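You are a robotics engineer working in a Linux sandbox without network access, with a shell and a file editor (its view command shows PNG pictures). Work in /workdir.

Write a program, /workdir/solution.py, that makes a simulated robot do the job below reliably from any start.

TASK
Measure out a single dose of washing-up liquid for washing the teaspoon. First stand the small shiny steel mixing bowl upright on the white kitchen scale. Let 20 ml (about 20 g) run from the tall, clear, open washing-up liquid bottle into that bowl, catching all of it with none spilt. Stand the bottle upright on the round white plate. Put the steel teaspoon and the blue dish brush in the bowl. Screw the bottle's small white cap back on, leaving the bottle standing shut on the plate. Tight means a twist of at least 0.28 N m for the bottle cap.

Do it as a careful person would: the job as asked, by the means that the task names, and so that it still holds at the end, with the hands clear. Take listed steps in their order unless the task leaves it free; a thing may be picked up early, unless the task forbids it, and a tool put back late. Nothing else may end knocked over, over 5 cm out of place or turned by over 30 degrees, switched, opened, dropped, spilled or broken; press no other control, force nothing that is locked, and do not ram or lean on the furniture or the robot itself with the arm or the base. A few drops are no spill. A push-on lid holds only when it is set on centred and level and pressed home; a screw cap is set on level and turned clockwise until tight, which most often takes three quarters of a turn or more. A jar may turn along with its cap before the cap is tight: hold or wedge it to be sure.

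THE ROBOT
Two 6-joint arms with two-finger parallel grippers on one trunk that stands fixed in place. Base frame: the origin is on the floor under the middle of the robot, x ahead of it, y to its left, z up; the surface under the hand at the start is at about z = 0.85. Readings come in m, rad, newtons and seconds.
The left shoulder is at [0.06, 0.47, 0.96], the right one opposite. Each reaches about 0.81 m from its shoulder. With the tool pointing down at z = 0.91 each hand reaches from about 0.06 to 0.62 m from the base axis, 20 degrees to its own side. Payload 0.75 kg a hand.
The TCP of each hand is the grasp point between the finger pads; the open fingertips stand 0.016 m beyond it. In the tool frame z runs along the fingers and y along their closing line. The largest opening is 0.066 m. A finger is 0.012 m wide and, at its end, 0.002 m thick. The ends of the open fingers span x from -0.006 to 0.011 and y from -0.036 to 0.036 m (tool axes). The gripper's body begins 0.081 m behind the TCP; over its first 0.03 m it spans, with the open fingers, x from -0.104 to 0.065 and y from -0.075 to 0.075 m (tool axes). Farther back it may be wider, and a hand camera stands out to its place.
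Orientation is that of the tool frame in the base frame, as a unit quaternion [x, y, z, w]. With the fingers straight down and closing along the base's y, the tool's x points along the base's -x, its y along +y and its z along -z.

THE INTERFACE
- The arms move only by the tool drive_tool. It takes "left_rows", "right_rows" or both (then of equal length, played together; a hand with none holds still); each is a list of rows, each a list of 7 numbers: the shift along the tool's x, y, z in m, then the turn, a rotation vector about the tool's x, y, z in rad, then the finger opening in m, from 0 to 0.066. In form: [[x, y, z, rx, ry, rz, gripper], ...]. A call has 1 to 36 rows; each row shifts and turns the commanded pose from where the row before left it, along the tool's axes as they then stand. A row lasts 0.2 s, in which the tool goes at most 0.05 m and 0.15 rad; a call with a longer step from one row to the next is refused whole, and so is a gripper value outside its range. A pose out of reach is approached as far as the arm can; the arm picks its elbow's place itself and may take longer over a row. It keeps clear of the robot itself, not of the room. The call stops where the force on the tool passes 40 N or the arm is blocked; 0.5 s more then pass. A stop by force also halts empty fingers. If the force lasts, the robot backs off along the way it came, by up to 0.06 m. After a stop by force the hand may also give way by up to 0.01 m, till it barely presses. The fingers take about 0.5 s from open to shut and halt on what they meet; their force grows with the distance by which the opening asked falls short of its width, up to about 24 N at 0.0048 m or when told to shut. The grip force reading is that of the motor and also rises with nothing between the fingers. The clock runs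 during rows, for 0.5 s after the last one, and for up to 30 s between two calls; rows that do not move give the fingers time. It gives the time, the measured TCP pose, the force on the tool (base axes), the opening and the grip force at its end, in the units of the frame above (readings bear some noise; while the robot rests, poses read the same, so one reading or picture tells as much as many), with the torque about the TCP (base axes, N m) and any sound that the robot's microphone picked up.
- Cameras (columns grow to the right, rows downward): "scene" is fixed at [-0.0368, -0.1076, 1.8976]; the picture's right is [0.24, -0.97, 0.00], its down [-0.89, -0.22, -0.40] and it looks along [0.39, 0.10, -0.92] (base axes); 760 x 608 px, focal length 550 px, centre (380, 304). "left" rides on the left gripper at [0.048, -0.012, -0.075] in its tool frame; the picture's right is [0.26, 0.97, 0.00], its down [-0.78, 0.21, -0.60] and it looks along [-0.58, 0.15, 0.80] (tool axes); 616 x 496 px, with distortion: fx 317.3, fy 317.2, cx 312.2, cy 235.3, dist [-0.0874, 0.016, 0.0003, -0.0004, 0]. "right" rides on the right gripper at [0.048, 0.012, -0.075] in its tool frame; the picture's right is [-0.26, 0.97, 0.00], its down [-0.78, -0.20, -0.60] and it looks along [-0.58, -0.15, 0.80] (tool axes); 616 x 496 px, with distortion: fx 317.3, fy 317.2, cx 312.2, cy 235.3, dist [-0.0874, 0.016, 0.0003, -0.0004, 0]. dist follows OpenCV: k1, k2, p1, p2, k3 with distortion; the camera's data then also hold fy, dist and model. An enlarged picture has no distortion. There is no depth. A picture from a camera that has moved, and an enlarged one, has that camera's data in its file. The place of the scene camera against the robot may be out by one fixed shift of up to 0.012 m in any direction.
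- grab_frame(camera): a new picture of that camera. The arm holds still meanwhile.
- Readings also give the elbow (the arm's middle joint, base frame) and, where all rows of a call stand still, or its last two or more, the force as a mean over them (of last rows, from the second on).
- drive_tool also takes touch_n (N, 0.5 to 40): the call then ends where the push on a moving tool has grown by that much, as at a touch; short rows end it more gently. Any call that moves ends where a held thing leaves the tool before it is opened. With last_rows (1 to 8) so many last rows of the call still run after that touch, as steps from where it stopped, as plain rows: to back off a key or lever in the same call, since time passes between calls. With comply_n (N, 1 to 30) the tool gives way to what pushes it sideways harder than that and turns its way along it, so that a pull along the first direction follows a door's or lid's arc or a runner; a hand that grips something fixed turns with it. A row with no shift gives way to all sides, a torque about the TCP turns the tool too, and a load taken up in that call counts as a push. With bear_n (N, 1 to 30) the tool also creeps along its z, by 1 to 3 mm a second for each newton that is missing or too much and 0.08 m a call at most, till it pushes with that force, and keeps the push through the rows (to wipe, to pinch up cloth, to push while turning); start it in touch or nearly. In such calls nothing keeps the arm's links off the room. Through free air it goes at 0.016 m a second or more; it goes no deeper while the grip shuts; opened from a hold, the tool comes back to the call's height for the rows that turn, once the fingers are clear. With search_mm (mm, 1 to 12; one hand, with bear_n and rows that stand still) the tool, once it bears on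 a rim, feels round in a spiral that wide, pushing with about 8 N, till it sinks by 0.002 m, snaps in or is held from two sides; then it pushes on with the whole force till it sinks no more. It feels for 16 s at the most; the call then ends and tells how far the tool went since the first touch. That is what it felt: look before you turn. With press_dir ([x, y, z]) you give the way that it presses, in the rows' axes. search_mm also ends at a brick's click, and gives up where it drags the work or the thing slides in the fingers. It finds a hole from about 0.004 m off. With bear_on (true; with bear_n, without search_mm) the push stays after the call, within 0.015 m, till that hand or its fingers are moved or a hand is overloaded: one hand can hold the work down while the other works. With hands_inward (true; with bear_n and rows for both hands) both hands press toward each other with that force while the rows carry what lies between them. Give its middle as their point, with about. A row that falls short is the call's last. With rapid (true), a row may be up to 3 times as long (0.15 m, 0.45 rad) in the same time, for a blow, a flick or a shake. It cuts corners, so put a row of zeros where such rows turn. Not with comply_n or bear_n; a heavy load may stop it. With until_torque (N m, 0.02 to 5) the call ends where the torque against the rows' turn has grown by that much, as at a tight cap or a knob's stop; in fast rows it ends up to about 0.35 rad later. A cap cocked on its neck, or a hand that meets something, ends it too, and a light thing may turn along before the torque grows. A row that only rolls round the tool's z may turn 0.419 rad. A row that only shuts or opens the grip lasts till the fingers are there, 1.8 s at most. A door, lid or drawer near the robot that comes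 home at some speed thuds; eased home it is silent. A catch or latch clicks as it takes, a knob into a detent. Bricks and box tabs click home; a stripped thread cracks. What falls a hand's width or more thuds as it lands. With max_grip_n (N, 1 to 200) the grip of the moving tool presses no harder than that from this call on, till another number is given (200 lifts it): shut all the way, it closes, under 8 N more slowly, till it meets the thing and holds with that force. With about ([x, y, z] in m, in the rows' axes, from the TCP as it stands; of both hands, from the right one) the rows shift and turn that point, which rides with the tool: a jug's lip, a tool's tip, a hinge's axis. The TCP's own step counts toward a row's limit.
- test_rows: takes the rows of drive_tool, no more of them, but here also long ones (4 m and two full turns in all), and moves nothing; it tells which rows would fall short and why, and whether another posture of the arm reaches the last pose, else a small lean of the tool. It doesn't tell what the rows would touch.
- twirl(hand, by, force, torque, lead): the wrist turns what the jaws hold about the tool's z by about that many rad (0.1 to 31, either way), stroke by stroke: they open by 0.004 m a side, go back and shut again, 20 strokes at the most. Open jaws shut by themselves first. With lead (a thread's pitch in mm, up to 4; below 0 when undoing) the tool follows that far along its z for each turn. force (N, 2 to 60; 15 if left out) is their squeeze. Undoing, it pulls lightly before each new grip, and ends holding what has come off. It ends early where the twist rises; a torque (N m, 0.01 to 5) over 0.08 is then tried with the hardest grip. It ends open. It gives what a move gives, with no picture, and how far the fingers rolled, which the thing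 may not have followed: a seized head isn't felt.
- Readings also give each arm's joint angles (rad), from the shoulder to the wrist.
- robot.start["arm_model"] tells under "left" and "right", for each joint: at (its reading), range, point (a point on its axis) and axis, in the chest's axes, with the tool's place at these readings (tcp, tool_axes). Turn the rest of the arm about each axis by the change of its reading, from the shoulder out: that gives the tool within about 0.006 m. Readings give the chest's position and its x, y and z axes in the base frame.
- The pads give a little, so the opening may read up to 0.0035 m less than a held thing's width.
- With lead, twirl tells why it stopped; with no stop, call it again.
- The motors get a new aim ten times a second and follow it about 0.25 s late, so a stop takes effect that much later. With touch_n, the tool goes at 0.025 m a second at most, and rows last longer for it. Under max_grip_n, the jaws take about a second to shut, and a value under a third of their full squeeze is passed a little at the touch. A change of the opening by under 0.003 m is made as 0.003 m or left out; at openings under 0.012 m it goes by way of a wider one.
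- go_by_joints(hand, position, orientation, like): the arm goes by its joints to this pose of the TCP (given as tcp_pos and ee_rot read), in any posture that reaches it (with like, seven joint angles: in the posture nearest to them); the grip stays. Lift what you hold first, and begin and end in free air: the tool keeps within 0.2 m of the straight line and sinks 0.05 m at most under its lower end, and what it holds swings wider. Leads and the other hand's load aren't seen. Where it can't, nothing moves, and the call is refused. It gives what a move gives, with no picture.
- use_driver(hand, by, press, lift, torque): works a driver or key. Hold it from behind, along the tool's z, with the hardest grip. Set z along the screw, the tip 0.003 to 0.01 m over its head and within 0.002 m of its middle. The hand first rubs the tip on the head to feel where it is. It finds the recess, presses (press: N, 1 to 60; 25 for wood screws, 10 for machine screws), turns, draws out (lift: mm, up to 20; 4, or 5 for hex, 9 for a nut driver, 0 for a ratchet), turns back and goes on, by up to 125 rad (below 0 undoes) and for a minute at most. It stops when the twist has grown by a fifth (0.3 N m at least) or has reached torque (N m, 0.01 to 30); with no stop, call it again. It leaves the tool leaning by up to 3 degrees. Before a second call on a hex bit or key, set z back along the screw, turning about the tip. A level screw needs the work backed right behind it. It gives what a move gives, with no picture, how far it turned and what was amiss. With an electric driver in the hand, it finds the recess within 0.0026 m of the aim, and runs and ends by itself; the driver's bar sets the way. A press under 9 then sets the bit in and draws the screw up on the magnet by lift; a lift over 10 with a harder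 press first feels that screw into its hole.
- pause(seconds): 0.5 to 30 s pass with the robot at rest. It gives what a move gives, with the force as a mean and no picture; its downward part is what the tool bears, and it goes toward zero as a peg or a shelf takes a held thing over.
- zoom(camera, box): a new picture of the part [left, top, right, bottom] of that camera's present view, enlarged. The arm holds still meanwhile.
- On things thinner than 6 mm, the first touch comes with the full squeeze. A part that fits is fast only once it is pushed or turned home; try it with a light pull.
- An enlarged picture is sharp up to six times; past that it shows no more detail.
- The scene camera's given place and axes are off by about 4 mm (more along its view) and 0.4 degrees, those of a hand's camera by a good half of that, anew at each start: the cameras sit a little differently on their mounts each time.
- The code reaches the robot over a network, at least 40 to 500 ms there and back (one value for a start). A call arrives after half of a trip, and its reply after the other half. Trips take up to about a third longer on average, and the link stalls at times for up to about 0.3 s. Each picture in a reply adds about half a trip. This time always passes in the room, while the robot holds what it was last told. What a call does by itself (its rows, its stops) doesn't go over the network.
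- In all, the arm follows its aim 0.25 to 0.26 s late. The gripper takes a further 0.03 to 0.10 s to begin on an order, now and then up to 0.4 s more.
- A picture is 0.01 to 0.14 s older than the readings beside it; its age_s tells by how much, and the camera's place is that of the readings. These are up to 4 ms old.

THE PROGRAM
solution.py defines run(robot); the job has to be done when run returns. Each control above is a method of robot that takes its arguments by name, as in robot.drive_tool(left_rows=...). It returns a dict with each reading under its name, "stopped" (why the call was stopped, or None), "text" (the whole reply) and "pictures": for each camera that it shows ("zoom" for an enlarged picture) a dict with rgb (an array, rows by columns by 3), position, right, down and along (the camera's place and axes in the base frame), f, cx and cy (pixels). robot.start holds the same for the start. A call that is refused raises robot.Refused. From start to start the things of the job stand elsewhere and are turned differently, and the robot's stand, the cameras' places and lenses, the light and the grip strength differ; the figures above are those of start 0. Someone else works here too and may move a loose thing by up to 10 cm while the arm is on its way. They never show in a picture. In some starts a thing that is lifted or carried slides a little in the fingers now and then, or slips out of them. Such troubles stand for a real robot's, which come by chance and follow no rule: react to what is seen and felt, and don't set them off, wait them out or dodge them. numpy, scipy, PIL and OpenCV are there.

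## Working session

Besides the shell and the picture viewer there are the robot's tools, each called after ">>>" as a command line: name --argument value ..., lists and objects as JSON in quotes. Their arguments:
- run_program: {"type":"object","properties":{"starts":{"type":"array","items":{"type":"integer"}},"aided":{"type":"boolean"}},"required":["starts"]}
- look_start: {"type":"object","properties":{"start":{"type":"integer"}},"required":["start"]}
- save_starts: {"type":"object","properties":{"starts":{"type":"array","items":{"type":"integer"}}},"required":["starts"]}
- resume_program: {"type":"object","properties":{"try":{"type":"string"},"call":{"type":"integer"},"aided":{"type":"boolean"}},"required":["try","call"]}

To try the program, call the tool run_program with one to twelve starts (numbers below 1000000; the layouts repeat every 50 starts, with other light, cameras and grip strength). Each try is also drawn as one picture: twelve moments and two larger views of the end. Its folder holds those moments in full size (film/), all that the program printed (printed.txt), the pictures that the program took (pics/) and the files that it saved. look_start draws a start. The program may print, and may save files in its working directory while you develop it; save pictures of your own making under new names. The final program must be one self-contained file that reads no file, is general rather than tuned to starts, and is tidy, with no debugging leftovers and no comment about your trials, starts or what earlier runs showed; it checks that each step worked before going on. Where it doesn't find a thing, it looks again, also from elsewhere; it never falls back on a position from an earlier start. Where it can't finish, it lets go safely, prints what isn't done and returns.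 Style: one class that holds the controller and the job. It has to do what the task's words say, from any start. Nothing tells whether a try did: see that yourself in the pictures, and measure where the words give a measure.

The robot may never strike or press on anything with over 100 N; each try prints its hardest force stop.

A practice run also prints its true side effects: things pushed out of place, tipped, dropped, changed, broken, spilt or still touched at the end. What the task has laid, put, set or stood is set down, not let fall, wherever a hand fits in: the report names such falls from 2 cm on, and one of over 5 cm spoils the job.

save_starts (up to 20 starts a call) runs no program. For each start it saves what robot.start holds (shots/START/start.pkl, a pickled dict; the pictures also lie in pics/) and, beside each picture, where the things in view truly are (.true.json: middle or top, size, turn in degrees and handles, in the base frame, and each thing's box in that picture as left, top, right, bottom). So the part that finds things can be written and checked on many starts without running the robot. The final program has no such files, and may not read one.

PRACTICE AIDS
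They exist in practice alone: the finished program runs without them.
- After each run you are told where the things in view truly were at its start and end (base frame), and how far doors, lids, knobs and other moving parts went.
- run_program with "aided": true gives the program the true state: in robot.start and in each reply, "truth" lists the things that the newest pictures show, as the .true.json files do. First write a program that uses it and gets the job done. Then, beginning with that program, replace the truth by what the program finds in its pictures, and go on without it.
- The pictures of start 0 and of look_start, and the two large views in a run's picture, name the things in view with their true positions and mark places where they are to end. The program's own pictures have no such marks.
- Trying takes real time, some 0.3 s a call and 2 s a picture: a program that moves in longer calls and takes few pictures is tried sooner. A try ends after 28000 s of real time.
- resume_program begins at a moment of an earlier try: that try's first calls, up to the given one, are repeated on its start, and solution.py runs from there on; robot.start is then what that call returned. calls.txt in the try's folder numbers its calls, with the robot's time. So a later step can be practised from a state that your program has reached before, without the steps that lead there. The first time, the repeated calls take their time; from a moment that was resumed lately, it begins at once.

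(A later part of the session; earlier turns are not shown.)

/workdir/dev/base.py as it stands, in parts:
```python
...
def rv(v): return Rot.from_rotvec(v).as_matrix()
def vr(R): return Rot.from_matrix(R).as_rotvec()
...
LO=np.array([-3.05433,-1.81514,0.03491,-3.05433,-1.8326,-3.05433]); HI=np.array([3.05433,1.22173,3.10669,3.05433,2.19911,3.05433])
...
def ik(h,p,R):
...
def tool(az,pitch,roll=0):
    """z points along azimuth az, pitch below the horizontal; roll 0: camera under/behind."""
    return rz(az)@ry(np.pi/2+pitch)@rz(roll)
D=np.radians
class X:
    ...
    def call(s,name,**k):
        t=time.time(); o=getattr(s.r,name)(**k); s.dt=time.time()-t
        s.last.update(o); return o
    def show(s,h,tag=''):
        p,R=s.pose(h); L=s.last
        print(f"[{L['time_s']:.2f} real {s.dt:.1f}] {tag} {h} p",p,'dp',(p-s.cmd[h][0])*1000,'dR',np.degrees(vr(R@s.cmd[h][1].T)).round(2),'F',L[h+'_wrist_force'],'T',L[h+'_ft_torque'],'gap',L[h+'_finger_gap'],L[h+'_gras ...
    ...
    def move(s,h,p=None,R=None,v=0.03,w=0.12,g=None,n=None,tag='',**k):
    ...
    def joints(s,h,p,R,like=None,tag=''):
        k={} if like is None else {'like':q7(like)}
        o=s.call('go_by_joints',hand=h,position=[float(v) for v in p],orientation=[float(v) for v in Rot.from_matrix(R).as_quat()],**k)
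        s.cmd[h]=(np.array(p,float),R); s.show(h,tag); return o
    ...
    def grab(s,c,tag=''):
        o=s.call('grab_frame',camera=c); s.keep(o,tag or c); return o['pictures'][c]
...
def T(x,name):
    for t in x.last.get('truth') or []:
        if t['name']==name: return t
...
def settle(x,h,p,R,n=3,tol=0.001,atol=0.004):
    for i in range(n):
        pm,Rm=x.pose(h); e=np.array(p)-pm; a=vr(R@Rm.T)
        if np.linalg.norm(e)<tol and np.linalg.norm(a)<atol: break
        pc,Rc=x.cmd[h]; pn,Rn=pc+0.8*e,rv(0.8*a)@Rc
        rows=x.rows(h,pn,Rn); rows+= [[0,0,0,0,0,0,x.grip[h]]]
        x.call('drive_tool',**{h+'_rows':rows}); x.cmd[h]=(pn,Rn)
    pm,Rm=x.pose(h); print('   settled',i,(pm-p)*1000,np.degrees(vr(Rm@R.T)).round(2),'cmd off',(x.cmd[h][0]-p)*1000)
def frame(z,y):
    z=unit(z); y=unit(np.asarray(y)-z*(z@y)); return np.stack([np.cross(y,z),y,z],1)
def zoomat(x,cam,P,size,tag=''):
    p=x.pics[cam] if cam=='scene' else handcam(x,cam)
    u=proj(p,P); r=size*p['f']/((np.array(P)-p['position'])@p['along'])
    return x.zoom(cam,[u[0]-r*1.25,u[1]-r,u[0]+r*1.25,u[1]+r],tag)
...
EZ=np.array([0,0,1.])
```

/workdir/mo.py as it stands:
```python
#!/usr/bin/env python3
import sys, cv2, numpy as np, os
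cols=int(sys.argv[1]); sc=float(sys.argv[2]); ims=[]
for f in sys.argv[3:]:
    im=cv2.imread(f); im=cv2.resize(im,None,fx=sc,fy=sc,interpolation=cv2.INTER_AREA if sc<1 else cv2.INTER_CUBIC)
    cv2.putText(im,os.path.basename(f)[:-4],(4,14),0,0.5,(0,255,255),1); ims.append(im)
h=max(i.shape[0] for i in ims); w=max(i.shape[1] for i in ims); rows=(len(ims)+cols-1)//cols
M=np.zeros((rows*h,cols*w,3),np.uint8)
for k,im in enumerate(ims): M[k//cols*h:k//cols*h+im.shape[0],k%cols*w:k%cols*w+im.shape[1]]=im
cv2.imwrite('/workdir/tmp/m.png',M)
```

View /workdir/tmp/m.png

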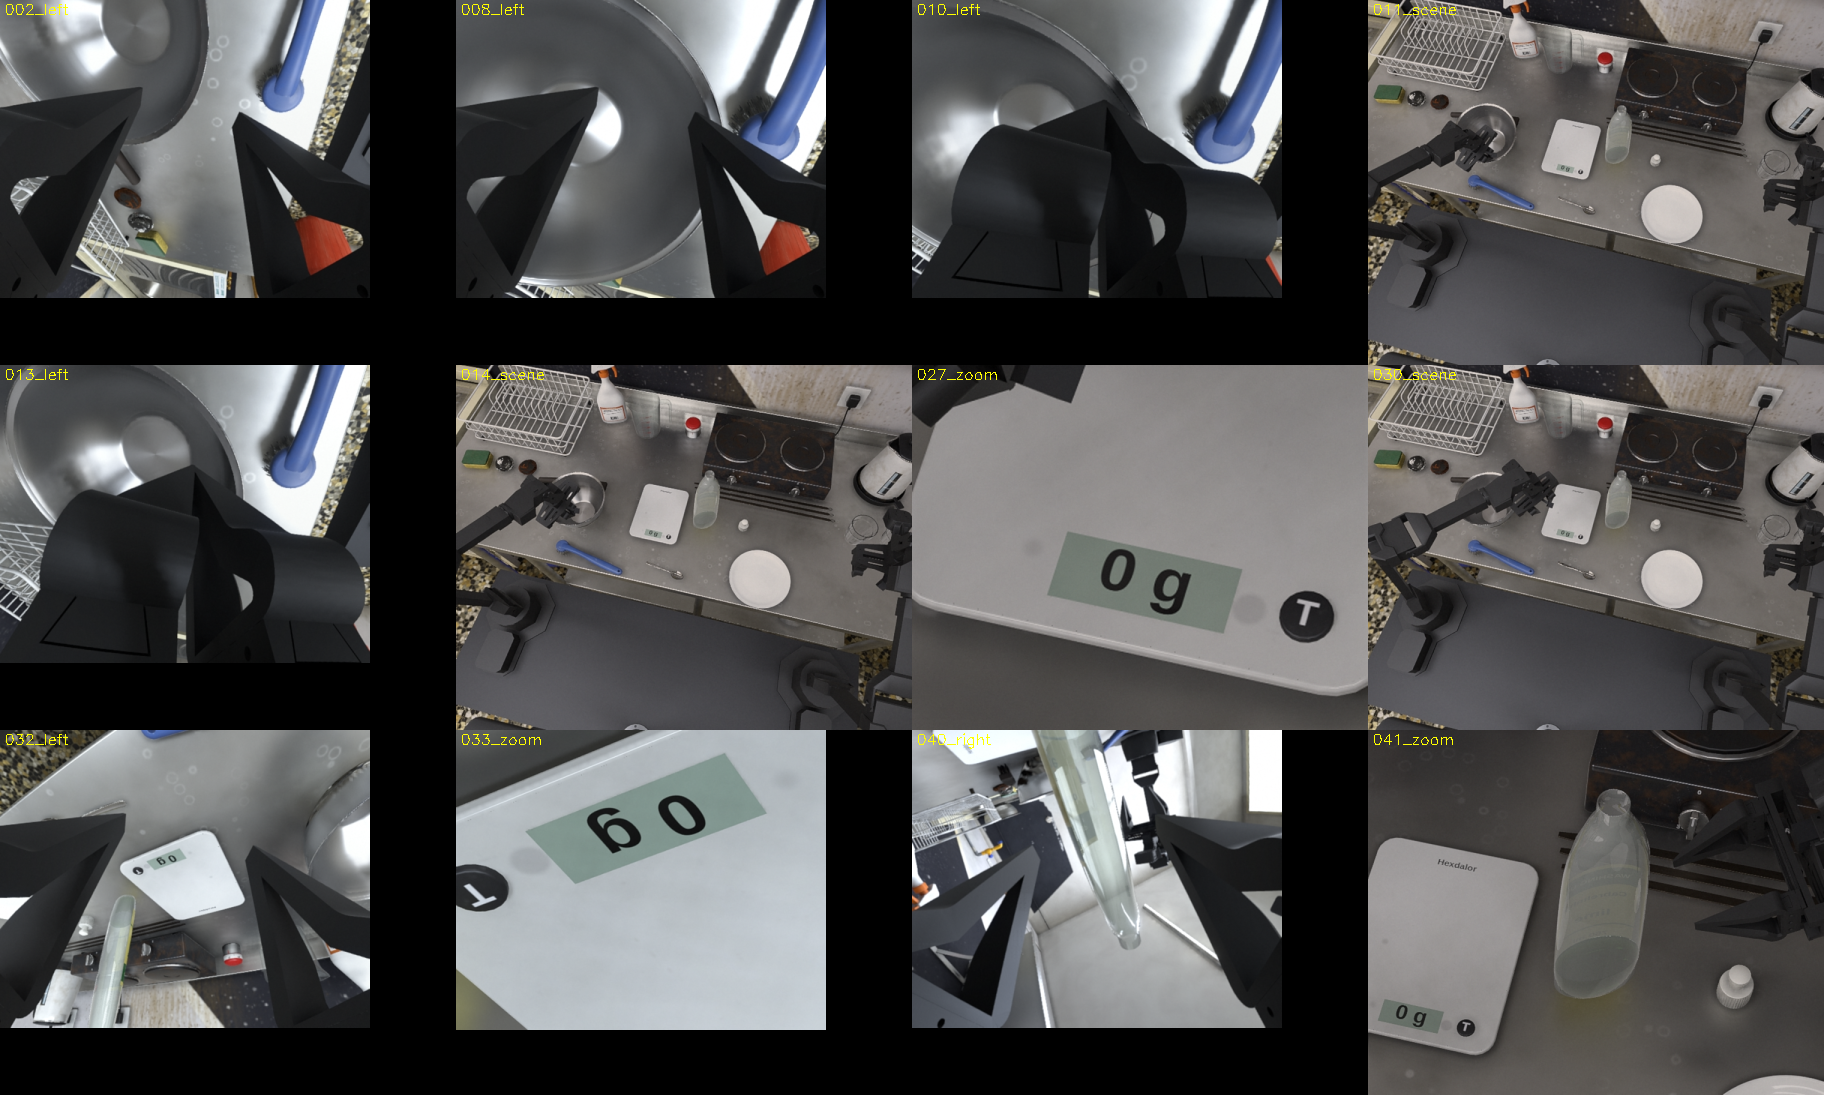

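```bash
cd /workdir; cat >> dev/base.py <<'E'
def tr(x,name,cam='scene'):
    x.grab(cam); t=T(x,name)
    if t is None and cam!='scene': x.grab('scene'); t=T(x,name)
    print('   truth',{k:v for k,v in (t or {}).items() if k!='size'}); return t
def follow(h,q,poses):
    """joint path along poses from q; returns last q and the least margin, or None"""
    m=9
    for p,R in poses:
        s=ik(h,p,R)
        if not s: return None
        n=min(s,key=lambda c:np.abs(c-q).max())
        if np.abs(n-q).max()>1.2: return None
        q=n; m=min(m,(q-LO).min(),(HI-q).min())
    return q,m
def line(a,b,n=8):
    d=vr(a[1].T@b[1]); return [(a[0]+(b[0]-a[0])*t,a[1]@rv(d*t)) for t in np.linspace(0,1,n+1)[1:]]
def path(x,h,poses,v=0.03,w=0.12,tag='',**k):
    rows=[]
    for p,R in poses:
        rows+=x.rows(h,p,R,v,w); x.cmd[h]=(np.array(p),R)
    for i in range(0,len(rows),36):
        o=x.call('drive_tool',**{h+'_rows':rows[i:i+36]},**k)
        if o['stopped']: break
    x.show(h,tag); return o
def dirv(a): return np.array([np.cos(a),np.sin(a),0])
def do_bowl(x):
    h='left'; l=D(12); pan=np.array(T(x,'kitchen scale pan')['top']); b=np.array(T(x,'steel mixing bowl')['centre'])
    def rim(c,az,z):
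        u=dirv(az); R=frame(-EZ*np.cos(l)-u*np.sin(l),u)
        return np.array([c[0],c[1],z])+u*0.099,R
    for i in range(2):
        p,R=rim(b,D(160),0.94)
        x.move(h,p-R[:,2]*0.07,R,g=0.05,tag='pre'); b=np.array(tr(x,'steel mixing bowl',h)['centre'])
    p,R=rim(b,D(160),0.94)
    x.move(h,p,R,v=0.015,tag='at'); settle(x,h,p,R,1); x.grab(h)
    x.move(h,g=0,n=1,tag='shut'); tr(x,'steel mixing bowl',h)
    x.move(h,p+EZ*0.06,R,v=0.012,tag='lift'); tr(x,'steel mixing bowl',h)
    p2,R2=rim(pan+[0,0.01,0],D(145),0.958)
    x.move(h,p2+EZ*0.042,R2,v=0.02,tag='over'); tr(x,'steel mixing bowl',h)
    for dz in (0.015,0.007,0.0,-0.005):
        x.move(h,p2+EZ*dz,R2,v=0.008,tag='down'); tr(x,'steel mixing bowl',h)
    x.move(h,g=0.04,n=3,tag='open'); x.move(h,p2-R2[:,2]*0.09,R2,v=0.02); tr(x,'steel mixing bowl')
    disp=pan+[-0.104,0,0]
    x.move(h,disp+[-0.13,0.10,0.16],tool(D(-40),D(80)),g=0.066,tag='disp'); x.grab(h); zoomat(x,h,disp,0.04)
    return pan
E
cat > dev/e3.py <<'E'
def run(robot):
    x=X(robot); x.pics=dict(robot.start['pictures'])
    pan=do_bowl(x); bt=tr(x,'washing-up liquid bottle'); disp=pan+[-0.104,0,0]
    h='right'; c=np.array(bt['centre']); az=D(bt['yaw']%180); R=tool(az,D(0)); p=np.array([c[0],c[1],0.995])+0.008*dirv(az)
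    print(ik(h,p,R), ik(h,p-R[:,2]*0.09,R))
    q=[s for s in ik(h,p-R[:,2]*0.11+EZ*0.06,R)]; print(q)
    x.move(h,p-R[:,2]*0.11+EZ*0.06,R,tag='pre0')
    x.move(h,p-R[:,2]*0.09,R,tag='pre'); settle(x,h,p-R[:,2]*0.09,R); tr(x,'washing-up liquid bottle',h); zoomat(x,'scene',c,0.16)
    x.move(h,p,R,v=0.012,tag='at'); settle(x,h,p,R); tr(x,'washing-up liquid bottle',h); zoomat(x,'scene',c,0.16)
    x.move(h,g=0,n=1,tag='shut'); tr(x,'washing-up liquid bottle',h)
    x.move(h,p+EZ*0.07,R,v=0.012,tag='lift'); tr(x,'washing-up liquid bottle',h)
    a=D(10); up=1.143-0.995; M=pan+[0,-0.01,0.16]
    def pour(th):
        Rr=rv(-dirv(a)*th); return M-Rr@EZ*up+0.008*dirv(a),Rr@tool(a,0)
    p9=pour(D(90))[0]; p0=np.array([p9[0]-0.02,p9[1]-0.04,1.065])
    print('ik',ik(h,p0,tool(a,0)),ik(h,*pour(D(90))))
    x.move(h,p0,tool(a,0),v=0.02,w=0.08,tag='upright'); tr(x,'washing-up liquid bottle')
    x.move(h,pour(D(70))[0]+EZ*0.04,pour(D(70))[1],v=0.02,w=0.08,tag='70'); tr(x,'washing-up liquid bottle')
    x.move(h,*pour(D(78)),tag='78'); tr(x,'washing-up liquid bottle'); x.grab(h); x.grab('left'); zoomat(x,'left',disp,0.04)
    for th in range(80,98,2):
        x.move(h,*pour(D(th)),tag=str(th)); zoomat(x,'left',disp,0.04); x.call('pause',seconds=1); zoomat(x,'left',disp,0.04); print(T(x,'washing-up liquid bottle'))
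E
cat dev/base.py dev/e3.py > solution.py
```

```text
(no output)
```

>>> run_program --starts '[22]' --aided true

```text
start 22: the program ran to its end; ended at 74 s after 90 calls; force stops 0; side effects: dish soap is still touched; picture: runs/005_start22/film.png
truly, at the start (base frame, m): steel mixing bowl middle [0.56, 0.33, 0.9], turned -90.0 degrees; kitchen scale pan top [0.618, 0.12, 0.868], turned -90.0 degrees; washing-up liquid bottle middle [0.464, -0.058, 0.997], turned -126.0 degrees; side plate middle [0.423, -0.278, 0.86], turned 91.0 degrees; teaspoon middle [0.372, 0.031, 0.857], turned 79.0 degrees; dish brush middle [0.388, 0.337, 0.87], turned 79.0 degrees
truly, at the end (base frame, m): steel mixing bowl middle [0.625, 0.127, 0.918], turned -106.0 degrees; kitchen scale pan top [0.618, 0.12, 0.868], turned -90.0 degrees; washing-up liquid bottle middle [0.515, -0.08, 1.065], turned -132.0 degrees; side plate middle [0.423, -0.278, 0.86], turned 91.0 degrees; teaspoon middle [0.372, 0.031, 0.857], turned 79.0 degrees; dish brush middle [0.388, 0.337, 0.87], turned 79.0 degrees; bottle cap middle [0.62, -0.18, 0.872], turned -90.0 degrees; kitchen scale tare button middle [0.514, 0.065, 0.869], slid to -0.0 (shut 0.0, open 0.002); kitchen scale middle [0.6, 0.12, 0.859], turned -90.0 degrees; left hot plate heat dial middle [0.783, -0.105, 0.893], turned to 210.0 degrees (shut 210.0, open 0.0); darkened flat skewer middle [0.722, -0.239, 0.851], turned -90.0 degrees; darkened flat skewer middle [0.743, -0.233, 0.851], turned -90.0 degrees; darkened flat skewer middle [0.764, -0.227, 0.851], turned -90.0 degrees; wire brush middle [0.645, 0.469, 0.87], turned -84.0 degrees; right hot plate heat dial middle [0.783, -0.335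, 0.893], turned to 210.0 degrees (shut 210.0, open 0.0)
truly, parts that move: kitchen scale tare button slides from 0 (shut) to 2 (open) mm: -0 at the start, -0 to -0 on the way, -0 at the end; left hot plate heat dial turns from 210 (shut) to 0 (open) degrees: 210 at the start, 210 to 210 on the way, 210 at the end; right hot plate heat dial turns from 210 (shut) to 0 (open) degrees: 210 at the start, 210 to 210 on the way, 210 at the end
1 37.93 30.45] F [-14.5, -9.5, -2.2] T [0.34, -0.13, 0.02] gap 0.0385 24.1 q [ 0.68  0.34  1.8   2.88  0.56 -3.06] 
{'name': 'washing-up liquid bottle', 'centre': [0.497, -0.066, 1.06], 'size': [0.086, 0.044, 0.293], 'yaw': -133.0, 'tilt': 10, 'foot_top_z': [0.912, 1.209]}
[57.20 real 0.8] 86 right p [ 0.5126 -0.0661  1.0567] dp [-138.9158  -32.0927   39.024 ] dR [68.72 38.77 30.13] F [-10.9, -7.5, -1.2] T [0.32, -0.11, 0.02] gap 0.0385 24.2 q [ 0.68  0.34  1.8   2.88  0.56 -3.06] 
{'name': 'washing-up liquid bottle', 'centre': [0.498, -0.066, 1.061], 'size': [0.086, 0.044, 0.293], 'yaw': -133.0, 'tilt': 10, 'foot_top_z': [0.912, 1.209]}
[60.00 real 0.9] 88 right p [ 0.517  -0.0706  1.0559] dp [-134.5627  -36.3264   33.0651] dR [68.75 39.23 30.12] F [-11.3, -8.7, -2.7] T [0.36, -0.12, 0.01] gap 0.0385 24.2 q [ 0.67  0.34  1.8   2.84  0.56 -3.06] 
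{'name': 'washing-up liquid bottle', 'centre': [0.502, -0.07, 1.06], 'size': [0.086, 0.044, 0.293], 'yaw': -133.0, 'tilt': 12, 'foot_top_z': [0.912, 1.208]}
[62.90 real 1.0] 90 right p [ 0.5211 -0.0739  1.0568] dp [-130.4784  -39.5376   28.8   ] dR [68.32 39.67 30.22] F [-11.3, -8.7, -1.2] T [0.05, -0.07, 0.09] gap 0.0385 23.5 q [ 0.65  0.34  1.79  2.79  0.55 -3.06] 
{'name': 'washing-up liquid bottle', 'centre': [0.506, -0.074, 1.061], 'size': [0.086, 0.044, 0.293], 'yaw': -133.0, 'tilt': 15, 'foot_top_z': [0.913, 1.209]}
[65.70 real 1.0] 92 right p [ 0.526  -0.0782  1.0589] dp [-125.5627  -43.9264   25.7349] dR [68.77 39.72 30.26] F [-13.8, -8.9, -2.1] T [0.26, -0.01, 0.01] gap 0.0385 23.9 q [ 0.64  0.34  1.78  2.76  0.55 -3.06] 
{'name': 'washing-up liquid bottle', 'centre': [0.511, -0.078, 1.063], 'size': [0.086, 0.044, 0.293], 'yaw': -133.0, 'tilt': 16, 'foot_top_z': [0.916, 1.21]}
[68.60 real 0.8] 94 right p [ 0.5292 -0.0807  1.0603] dp [-122.3158  -46.6927   21.976 ] dR [68.55 40.26 30.43] F [-12.9, -8.2, -2.6] T [0.33, -0.04, 0.05] gap 0.0385 24.6 q [ 0.62  0.34  1.77  2.71  0.54 -3.05] 
{'name': 'washing-up liquid bottle', 'centre': [0.514, -0.08, 1.064], 'size': [0.086, 0.044, 0.293], 'yaw': -132.0, 'tilt': 18, 'foot_top_z': [0.918, 1.211]}
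[71.40 real 0.7] 96 right p [ 0.5302 -0.0806  1.061 ] dp [-121.2376  -47.0361   17.5298] dR [70.26 41.02 30.12] F [-10.7, -7.3, -1.4] T [0.25, 0.01, 0.03] gap 0.0384 24.5 q [ 0.62  0.34  1.77  2.71  0.54 -3.05] 
{'name': 'washing-up liquid bottle', 'centre': [0.515, -0.08, 1.065], 'size': [0.086, 0.044, 0.293], 'yaw': -132.0, 'tilt': 18, 'foot_top_z': [0.919, 1.211]}
```

```bash
cd /workdir/runs/005_start22; cut -c1-260 printed.txt | sed -n 5,48p; grep -n . calls.txt | sed -n '28,56p' | tr '\n' ';'; cd pics; ls *.png | tr '\n' ' '; python3 /workdir/mo.py 4 0.6 $(ls *.png | sed -n '7,8p;10p;15,17p;19,24p')
```

```text
[5.70 real 1.1] at left p [0.4682 0.3642 0.9454] dp [1.2296 0.34   5.4   ] dR [ 0.15 -0.48 -0.13] F [2.7, 0.0, 5.8] T [0.06, 0.26, -0.04] gap 0.05 0.2 q [0.24 0.13 1.81 0.02 0.98 1.45] 
   settled 0 [ 0.1296 -0.76    0.4   ] [-0.22 -0.17 -0.01] cmd off [-0.9837 -0.272  -4.32  ]
[8.20 real 1.0] shut left p [0.467  0.3636 0.9392] dp [1.0132 0.012  3.52  ] dR [-0.11 -0.54 -0.02] F [0.6, 1.0, 5.0] T [-0.08, 0.3, 0.02] gap 0.0104 25.1 q [0.24 0.14 1.82 0.03 0.97 1.45] 
   truth {'name': 'steel mixing bowl', 'centre': [0.561, 0.327, 0.9], 'yaw': -92.0, 'tilt': 0, 'foot_top_z': [0.849, 0.951]}
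[10.20 real 2.2] lift left p [0.4653 0.364  0.9843] dp [ -1.6704   0.14   -15.7   ] dR [ 0.44  2.52 -0.24] F [2.0, -0.8, -9.9] T [-0.1, -0.1, 0.01] gap 0.0104 25.1 q [0.24 0.12 1.69 0.03 1.17 1.45] 
   truth {'name': 'steel mixing bowl', 'centre': [0.558, 0.33, 0.94], 'yaw': -91.0, 'tilt': 3, 'foot_top_z': [0.883, 0.997]}
[13.10 real 2.9] over left p [0.537  0.1903 0.9962] dp [ 0.0961  3.5159 -3.8   ] dR [0.65 0.41 0.32] F [-19.7, 12.5, -9.1] T [-0.02, -0.05, 0.04] gap 0.0106 24.6 q [0.53 0.58 0.95 0.01 1.42 1.49] 
   truth {'name': 'steel mixing bowl', 'centre': [0.62, 0.134, 0.953], 'yaw': -105.0, 'tilt': 2, 'foot_top_z': [0.899, 1.008]}
[14.70 real 1.5] down left p [0.5379 0.1891 0.9703] dp [ 0.9961  2.3159 -2.7   ] dR [0.55 0.35 0.22] F [5.9, -2.7, 5.0] T [0.21, 0.39, 0.03] gap 0.0104 24.3 q [0.53 0.58 1.03 0.01 1.33 1.49] 
   truth {'name': 'steel mixing bowl', 'centre': [0.62, 0.133, 0.927], 'yaw': -105.0, 'tilt': 2, 'foot_top_z': [0.873, 0.982]}
[15.90 real 1.3] down left p [0.5384 0.1886 0.9653] dp [1.4961 1.8159 0.3   ] dR [0.46 0.04 0.23] F [3.4, -1.7, 3.8] T [0.25, 0.41, 0.01] gap 0.0104 25.1 q [0.53 0.58 1.04 0.01 1.31 1.49] 
   truth {'name': 'steel mixing bowl', 'centre': [0.621, 0.132, 0.923], 'yaw': -105.0, 'tilt': 2, 'foot_top_z': [0.869, 0.977]}
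[17.00 real 1.0] down left p [0.5388 0.1884 0.9592] dp [1.8961 1.6159 1.2   ] dR [ 0.41 -0.12  0.23] F [4.6, -2.3, 5.8] T [0.1, 0.31, 0.01] gap 0.0104 24.7 q [0.53 0.58 1.06 0.01 1.29 1.49] 
   truth {'name': 'steel mixing bowl', 'centre': [0.621, 0.131, 0.919], 'yaw': -105.0, 'tilt': 1, 'foot_top_z': [0.867, 0.971]}
[18.00 real 1.2] down left p [0.5386 0.1884 0.9551] dp [1.6961 1.6159 2.1   ] dR [ 0.35 -0.27  0.29] F [9.5, -4.4, 8.9] T [0.07, 0.21, 0.03] gap 0.0104 25.3 q [0.53 0.58 1.08 0.01 1.27 1.49] 
   truth {'name': 'steel mixing bowl', 'centre': [0.622, 0.13, 0.92], 'yaw': -106.0, 'tilt': 4, 'foot_top_z': [0.862, 0.978]}
[19.60 real 1.4] open left p [0.5375 0.1889 0.9497] dp [ 0.5961  2.1159 -3.3   ] dR [ 0.51 -0.06  0.24] F [7.5, -3.7, 3.6] T [0.1, 0.31, -0.03] gap 0.0395 0.1 q [0.53 0.58 1.09 0.01 1.26 1.49] 
[21.20 real 1.1]  left p [0.5247 0.1968 1.0254] dp [  3.1241  -0.7169 -20.6333] dR [1.51 1.74 0.16] F [-0.9, -0.6, -7.2] T [-0.13, -0.22, -0.01] gap 0.0395 0.0 q [0.53 0.55 0.89 0.01 1.53 1.49] 
   truth {'name': 'steel mixing bowl', 'centre': [0.625, 0.127, 0.918], 'yaw': -106.0, 'tilt': 0, 'foot_top_z': [0.868, 0.968]}
[24.90 real 2.2] disp left p [0.3875 0.2197 1.0189] dp [ 3.5 -0.3 -9.1] dR [1.18 1.04 0.39] F [13.6, -9.6, 4.0] T [0.16, 0.3, 0.05] gap 0.0655 0.1 q [ 0.65  0.09  1.61  0.    1.3  -0.04] 
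   truth {'name': 'washing-up liquid bottle', 'centre': [0.464, -0.058, 0.997], 'yaw': -126.0, 'tilt': 0, 'foot_top_z': [0.85, 1.143]}
[array([ 0.7225,  0.4229,  1.9419,  2.8378,  0.8174, -2.9304]), array([ 0.7225,  0.4229,  1.9419, -0.3038, -0.8174,  0.2112])] [array([ 0.6573,  0.2273,  2.292 ,  2.7953,  0.9772, -2.9424]), array([ 0.6573,  0.2273,  2.292 , -0.3463, -0.9772,  0.1992])]
[array([ 0.6373,  0.0078,  2.3132,  2.7087,  0.7985, -2.8297]), array([ 0.6373,  0.0078,  2.3132, -0.4329, -0.7985,  0.3119])]
[29.40 real 2.8] pre0 right p [ 0.402  -0.1442  1.0514] dp [-2.0459 -3.6803 -3.6   ] dR [-0.87  0.28 -0.36] F [-8.9, -8.4, 1.7] T [-0.23, 0.07, 0.04] gap 0.066 0.1 q [ 0.64 -0.    2.33  2.71  0.78 -2.84] 
[30.60 real 0.8] pre right p [ 0.4141 -0.1272  0.9933] dp [-1.7016 -2.8606 -1.7   ] dR [-0.65  0.21 -0.36] F [-8.7, -8.7, 4.2] T [-0.34, 0.21, 0.01] gap 0.066 0.1 q [ 0.66  0.22  2.3   2.8   0.96 -2.95] 
   settled 2 [0.5984 0.8394 2.1   ] [ 0.47 -0.4   0.11] cmd off [0.8839 1.1055 2.56  ]
   truth {'name': 'washing-up liquid bottle', 'centre': [0.464, -0.058, 0.997], 'yaw': -126.0, 'tilt': 0, 'foot_top_z': [0.85, 1.143]}
[36.30 real 1.5] at right p [ 0.4682 -0.0538  0.9908] dp [-0.5023 -2.2721 -4.2   ] dR [-0.8  -0.22 -0.  ] F [-9.9, -10.7, 2.5] T [0.21, -0.26, 0.17] gap 0.066 0.1 q [ 0.72  0.43  1.95  2.83  0.82 -2.94] 
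   settled 2 [-0.3023  0.9279 -2.6   ] [-0.19  0.72 -0.18] cmd off [-0.5545  2.1731  7.36  ]
   truth {'name': 'washing-up liquid bottle', 'centre': [0.464, -0.058, 0.997], 'yaw': -126.0, 'tilt': 0, 'foot_top_z': [0.85, 1.143]}
[41.30 real 1.3] shut right p [ 0.4677 -0.0496  0.9935] dp [-0.4478 -0.2453 -8.86  ] dR [-1.3   0.37  0.05] F [-4.8, -3.5, -0.6] T [0.24, -0.16, 0.03] gap 0.0387 24.8 q [ 0.73  0.43  1.94  2.84  0.81 -2.92] 
   truth {'name': 'washing-up liquid bottle', 'centre': [0.453, -0.051, 0.997], 'yaw': -126.0, 'tilt': 2, 'foot_top_z': [0.85, 1.145]}
[43.40 real 1.7] lift right p [ 0.4707 -0.0493  1.0338] dp [  1.9977   2.2279 -31.2   ] dR [-2.48  2.01 -0.14] F [-1.2, -2.3, -12.3] T [0.38, -0.15, 0.06] gap 0.0385 23.9 q [ 0.72  0.32  1.89  2.77  0.62 -2.84] 
   truth {'name': 'washing-up liquid bottle', 'centre': [0.456, -0.051, 1.039], 'yaw': -127.0, 'tilt': 3, 'foot_top_z': [0.89, 1.187]}
ik [array([ 0.7668,  0.6759,  1.2049, -1.9965,  0.6597,  2.0917]), array([ 0.7668,  0.6759,  1.2049,  1.1451, -0.6597, -1.0499])] [array([ 0.7933,  0.8946,  0.9218, -1.8999,  0.6598,  0.4079]), array([ 0.7933,  0.8946,  0.9218,  1.2417, -0.6598, -2.7337])]
[45.00 real 1.3] upright right p [ 0.5007 -0.0591  1.0572] dp [-130.8784   15.2624   -7.8   ] dR [-1.    1.07 35.15] F [-10.9, -12.0, -1.6] T [0.18, -0.34, 0.11] gap 0.0385 24.4 q [ 0.73  0.32  1.83  3.04  0.56 -3.06] 
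   truth {'name': 'washing-up liquid bottle', 'centre': [0.486, -0.059, 1.062], 'yaw': -136.0, 'tilt': 3, 'foot_top_z': [0.914, 1.21]}
[46.00 real 0.9] 70 right p [ 0.5005 -0.0567  1.0548] dp [-149.5285  -31.1275   37.419 ] dR [60.23 33.59 30.84] F [-12.8, -10.6, 0.6] T [-0.23, 0.3, -0.11] gap 0.0385 24.2 q [ 0.73  0.33  1.82  3.    0.56 -3.06] 
   truth {'name': 'washing-up liquid bottle', 'centre': [0.485, -0.057, 1.059], 'yaw': -134.0, 'tilt': 5, 'foot_top_z': [0.911, 1.207]}
[47.00 real 0.9] 78 right p [ 0.5006 -0.0565  1.055 ] dp [-150.4168  -25.3227   57.7709] dR [66.58 36.89 29.81] F [-8.1, -7.9, 0.7] T [-0.14, 0.1, 0.03] gap 0.0385 24.2 q [ 0.73  0.33  1.82  2.99  0.56 -3.07] 
   truth {'name': 'washing-up liquid bottle', 'centre': [0.485, -0.057, 1.059], 'yaw': -134.0, 'tilt': 5, 'foot_top_z': [0.911, 1.208]}
[48.60 real 1.1] 80 right p [ 0.5035 -0.0593  1.054 ] dp [-147.688   -27.1519   51.6999] dR [66.87 37.53 30.21] F [-10.7, -9.1, 0.5] T [-0.23, 0.32, -0.12] gap 0.0385 23.9 q [ 0.71  0.33  1.82  2.95  0.56 -3.06] 
{'name': 'washing-up liquid bottle', 'centre': [0.489, -0.059, 1.058], 'size': [0.086, 0.044, 0.293], 'yaw': -134.0, 'tilt': 7, 'foot_top_z': [0.909, 1.207]}
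[51.50 real 0.9] 82 right p [ 0.5077 -0.0631  1.0536] dp [-143.6283  -30.1561   46.1976] dR [66.95 37.88 30.1 ] F [-12.8, -9.5, -1.0] T [0.09, 0.09, -0.09] gap 0.0385 23.5 q [ 0.7   0.34  1.81  2.92  0.56 -3.06] 
28:28 25.4 s grab_frame;29:29 29.4 s drive_tool;30:30 30.6 s drive_tool;31:31 31.6 s drive_tool;32:32 32.6 s drive_tool;33:33 33.7 s drive_tool;34:34 33.8 s grab_frame;35:35 34.0 s zoom;36:36 36.3 s drive_tool;37:37 37.3 s drive_tool;38:38 38.3 s drive_tool;39:39 39.4 s drive_tool;40:40 39.5 s grab_frame;41:41 39.7 s zoom;42:42 41.3 s drive_tool;43:43 41.4 s grab_frame;44:44 43.4 s drive_tool;45:45 43.7 s grab_frame;46:46 45.0 s drive_tool;47:47 45.1 s grab_frame;48:48 46.0 s drive_tool;49:49 46.1 s grab_frame;50:50 47.0 s drive_tool;51:51 47.1 s grab_frame;52:52 47.3 s grab_frame;53:53 47.5 s grab_frame;54:54 47.7 s zoom;55:55 48.6 s drive_tool;56:56 48.8 s zoom;000_left.png 000_right.png 000_scene.png 002_left.png 004_left.png 008_left.png 010_left.png 012_left.png 015_left.png 017_left.png 019_left.png 021_left.png 023_left.png 027_scene.png 029_left.png 030_zoom.png 031_scene.png 038_right.png 039_zoom.png 045_right.png 046_zoom.png 049_right.png 051_right.png 053_scene.png 055_scene.png 057_scene.png 058_right.png 059_left.png 060_zoom.png 062_zoom.png 064_zoom.png 066_zoom.png 069_zoom.png 071_zoom.png 073_zoom.png 075_zoom.png 078_zoom.png 080_zoom.png 082_zoom.png 084_zoom.png 087_zoom.png 089_zoom.png 091_zoom.png 093_zoom.png 096_zoom.png 098_zoom.png 100_zoom.png 
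```

View /workdir/tmp/m.png

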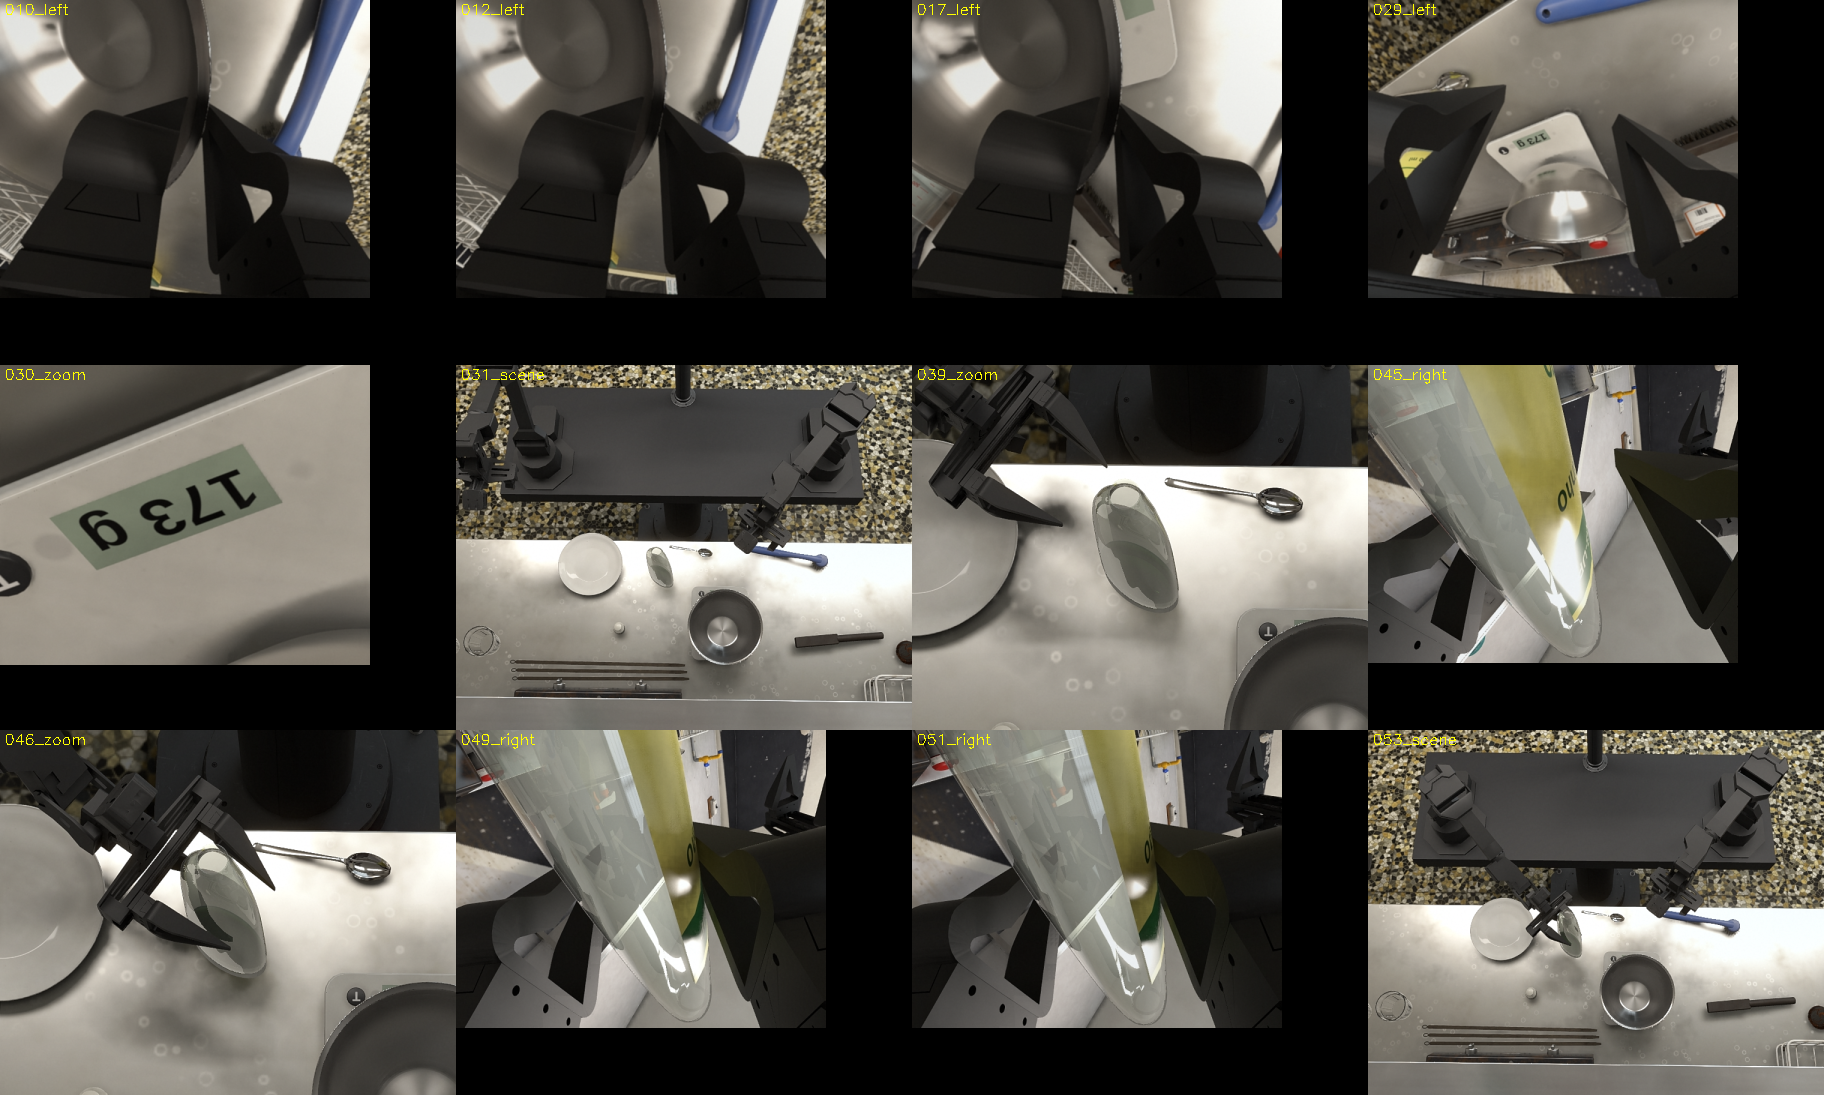

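```bash
cd /workdir; cat > dev/e4.py <<'E'
def run(robot):
    x=X(robot); x.pics={'scene':x.grab('scene')}
    pan=np.array(T(x,'kitchen scale pan')['top']); bt=T(x,'washing-up liquid bottle'); disp=pan+[-0.104,0,0]
    h='right'; c=np.array(bt['centre']); az=D(bt['yaw']%180); R=tool(az,D(0)); p=np.array([c[0],c[1],0.995])+0.008*dirv(az)
    q=[s for s in ik(h,p-R[:,2]*0.11+EZ*0.06,R) if s[4]<0]; print(q)
    x.joints(h,p-R[:,2]*0.11+EZ*0.06,R,q[0],tag='pre0')
    x.move(h,p-R[:,2]*0.09,R,tag='pre'); settle(x,h,p-R[:,2]*0.09,R); tr(x,'washing-up liquid bottle',h); zoomat(x,'scene',c,0.16)
    x.move(h,p,R,v=0.012,tag='at'); settle(x,h,p,R); tr(x,'washing-up liquid bottle',h); zoomat(x,'scene',c,0.16)
    x.move(h,g=0,n=1,tag='shut'); tr(x,'washing-up liquid bottle',h)
    x.move(h,p+EZ*0.09,R,v=0.012,tag='lift'); tr(x,'washing-up liquid bottle',h)
    a=D(14); up=1.143-0.995; M=pan+[0,-0.01,0.17]
    def pour(th):
        Rr=rv(-dirv(a)*th); return M-Rr@EZ*up+0.008*dirv(a),Rr@tool(a,0)
    p9=pour(D(90))[0]; p0=np.array([p9[0]-0.02,p9[1]-0.02,1.075])
    print('ik',ik(h,p0,tool(a,0)),ik(h,*pour(D(90))))
    x.move(h,p0,tool(a,0),v=0.02,w=0.08,tag='upright'); tr(x,'washing-up liquid bottle')
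    x.move(h,pour(D(70))[0]+EZ*0.06,pour(D(70))[1],v=0.02,w=0.08,tag='70'); tr(x,'washing-up liquid bottle')
    x.move(h,*pour(D(76)),tag='76'); tr(x,'washing-up liquid bottle'); x.grab(h); x.grab('left'); zoomat(x,'left',disp,0.04)
    for th in range(78,98,2):
        x.move(h,*pour(D(th)),tag=str(th)); zoomat(x,'left',disp,0.04); x.call('pause',seconds=1); zoomat(x,'left',disp,0.04); tr(x,'washing-up liquid bottle','left')
E
cat dev/base.py dev/e4.py > solution.py
```

```text
(no output)
```

>>> resume_program --try "005_start22" --call 28 --aided true

```text
start 22: the program ran to its end; ended at 82 s after 76 calls; force stops 0; side effects: dish soap tipped; dish soap is still touched; picture: runs/006_start22/film.png
truly, at the start (base frame, m): steel mixing bowl middle [0.56, 0.33, 0.9], turned -90.0 degrees; kitchen scale pan top [0.618, 0.12, 0.868], turned -90.0 degrees; washing-up liquid bottle middle [0.464, -0.058, 0.997], turned -126.0 degrees; side plate middle [0.423, -0.278, 0.86], turned 91.0 degrees; teaspoon middle [0.372, 0.031, 0.857], turned 79.0 degrees; dish brush middle [0.388, 0.337, 0.87], turned 79.0 degrees
truly, at the end (base frame, m): steel mixing bowl middle [0.625, 0.127, 0.918], turned -106.0 degrees; kitchen scale pan top [0.618, 0.12, 0.868], turned -90.0 degrees; washing-up liquid bottle middle [0.647, -0.023, 1.005], turned -165.0 degrees; side plate middle [0.423, -0.278, 0.86], turned 91.0 degrees; teaspoon middle [0.372, 0.031, 0.857], turned 79.0 degrees; dish brush middle [0.388, 0.337, 0.87], turned 79.0 degrees; left hot plate heat dial middle [0.783, -0.105, 0.893], turned to 210.0 degrees (shut 210.0, open 0.0); bottle cap middle [0.62, -0.18, 0.872], turned -90.0 degrees; kitchen scale middle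 [0.6, 0.12, 0.859], turned -90.0 degrees; kitchen scale tare button middle [0.514, 0.065, 0.869], slid to -0.0 (shut 0.0, open 0.002); darkened flat skewer middle [0.722, -0.239, 0.851], turned -90.0 degrees; darkened flat skewer middle [0.743, -0.233, 0.851], turned -90.0 degrees; darkened flat skewer middle [0.764, -0.227, 0.851], turned -90.0 degrees; hot plate middle [0.925, -0.22, 0.892], turned -90.0 degrees; right hot plate heat dial middle [0.783, -0.335, 0.893], turned to 210.0 degrees (shut 210.0, open 0.0); wire brush middle [0.645, 0.469, 0.87], turned -84.0 degrees
truly, parts that move: kitchen scale tare button slides from 0 (shut) to 2 (open) mm: -0 at the start, -0 to -0 on the way, -0 at the end; left hot plate heat dial turns from 210 (shut) to 0 (open) degrees: 210 at the start, 210 to 210 on the way, 210 at the end; right hot plate heat dial turns from 210 (shut) to 0 (open) degrees: 210 at the start, 210 to 210 on the way, 210 at the end
643, -0.022, 0.987], 'yaw': -165.0, 'tilt': 84, 'foot_top_z': [0.95, 1.024]}
[61.80 real 1.1] 84 right p [ 0.6599 -0.0302  0.9851] dp [ -1.4707   0.6817 -37.4298] dR [-1.59  2.66 -0.15] F [-3.7, -2.4, -4.1] T [0.16, 0.09, 0.0] gap 0.0382 25.2 q [ 0.77  0.95  0.93  1.17 -0.58 -2.56] 
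   truth {'name': 'washing-up liquid bottle', 'centre': [0.644, -0.023, 0.988], 'yaw': -165.0, 'tilt': 87, 'foot_top_z': [0.957, 1.019]}
[64.80 real 0.9] 86 right p [ 0.6603 -0.0305  0.9852] dp [ -1.1796   0.8186 -42.476 ] dR [-2.03  2.73 -0.1 ] F [-7.5, -6.0, -6.6] T [0.0, -0.24, -0.28] gap 0.0382 24.9 q [ 0.77  0.95  0.92  1.18 -0.57 -2.61] 
   truth {'name': 'washing-up liquid bottle', 'centre': [0.644, -0.023, 0.988], 'yaw': -165.0, 'tilt': 89, 'foot_top_z': [0.964, 1.013]}
[67.80 real 4.3] 88 right p [ 0.6607 -0.0304  0.9867] dp [ -0.845    1.1809 -46.1349] dR [-2.4   3.28 -0.25] F [-6.5, -4.8, -6.8] T [-0.01, -0.25, -0.27] gap 0.0382 25.1 q [ 0.77  0.95  0.92  1.21 -0.57 -2.68] 
   truth {'name': 'washing-up liquid bottle', 'centre': [0.645, -0.023, 0.99], 'yaw': -165.0, 'tilt': 91, 'foot_top_z': [0.965, 1.016]}
[71.00 real 6.6] 90 right p [ 0.6611 -0.0293  0.9887] dp [ -0.4668   2.3684 -49.3   ] dR [-2.24  3.19  0.25] F [4.7, 6.5, -9.1] T [0.1, -0.04, -0.2] gap 0.0382 25.0 q [ 0.77  0.95  0.91  1.21 -0.56 -2.71] 
   truth {'name': 'washing-up liquid bottle', 'centre': [0.645, -0.022, 0.992], 'yaw': -165.0, 'tilt': 93, 'foot_top_z': [0.961, 1.023]}
[74.20 real 7.1] 92 right p [ 0.6613 -0.0295  0.9907] dp [ -0.245    2.0809 -52.4651] dR [-2.84  3.19  0.13] F [-1.0, 0.0, -9.9] T [-0.01, -0.2, -0.23] gap 0.0382 25.1 q [ 0.77  0.94  0.91  1.23 -0.56 -2.77] 
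   truth {'name': 'washing-up liquid bottle', 'centre': [0.645, -0.023, 0.994], 'yaw': -165.0, 'tilt': 96, 'foot_top_z': [0.957, 1.031]}
[77.20 real 17.2] 94 right p [ 0.6625 -0.0293  0.9964] dp [  1.0204   2.0186 -51.924 ] dR [-3.15  3.17 -0.03] F [-2.2, -1.5, -8.1] T [-0.04, -0.22, -0.26] gap 0.0382 25.2 q [ 0.76  0.94  0.89  1.25 -0.55 -2.85] 
   truth {'name': 'washing-up liquid bottle', 'centre': [0.646, -0.022, 1.0], 'yaw': -165.0, 'tilt': 98, 'foot_top_z': [0.957, 1.042]}
[80.20 real 17.4] 96 right p [ 0.6633 -0.0296  1.0014] dp [  1.9293   1.2817 -52.0702] dR [-3.12  3.17 -0.31] F [-1.8, -1.3, -8.7] T [-0.06, -0.22, -0.27] gap 0.0381 24.6 q [ 0.76  0.94  0.88  1.29 -0.55 -2.92] 
   truth {'name': 'washing-up liquid bottle', 'centre': [0.647, -0.023, 1.005], 'yaw': -165.0, 'tilt': 100, 'foot_top_z': [0.957, 1.052]}
```

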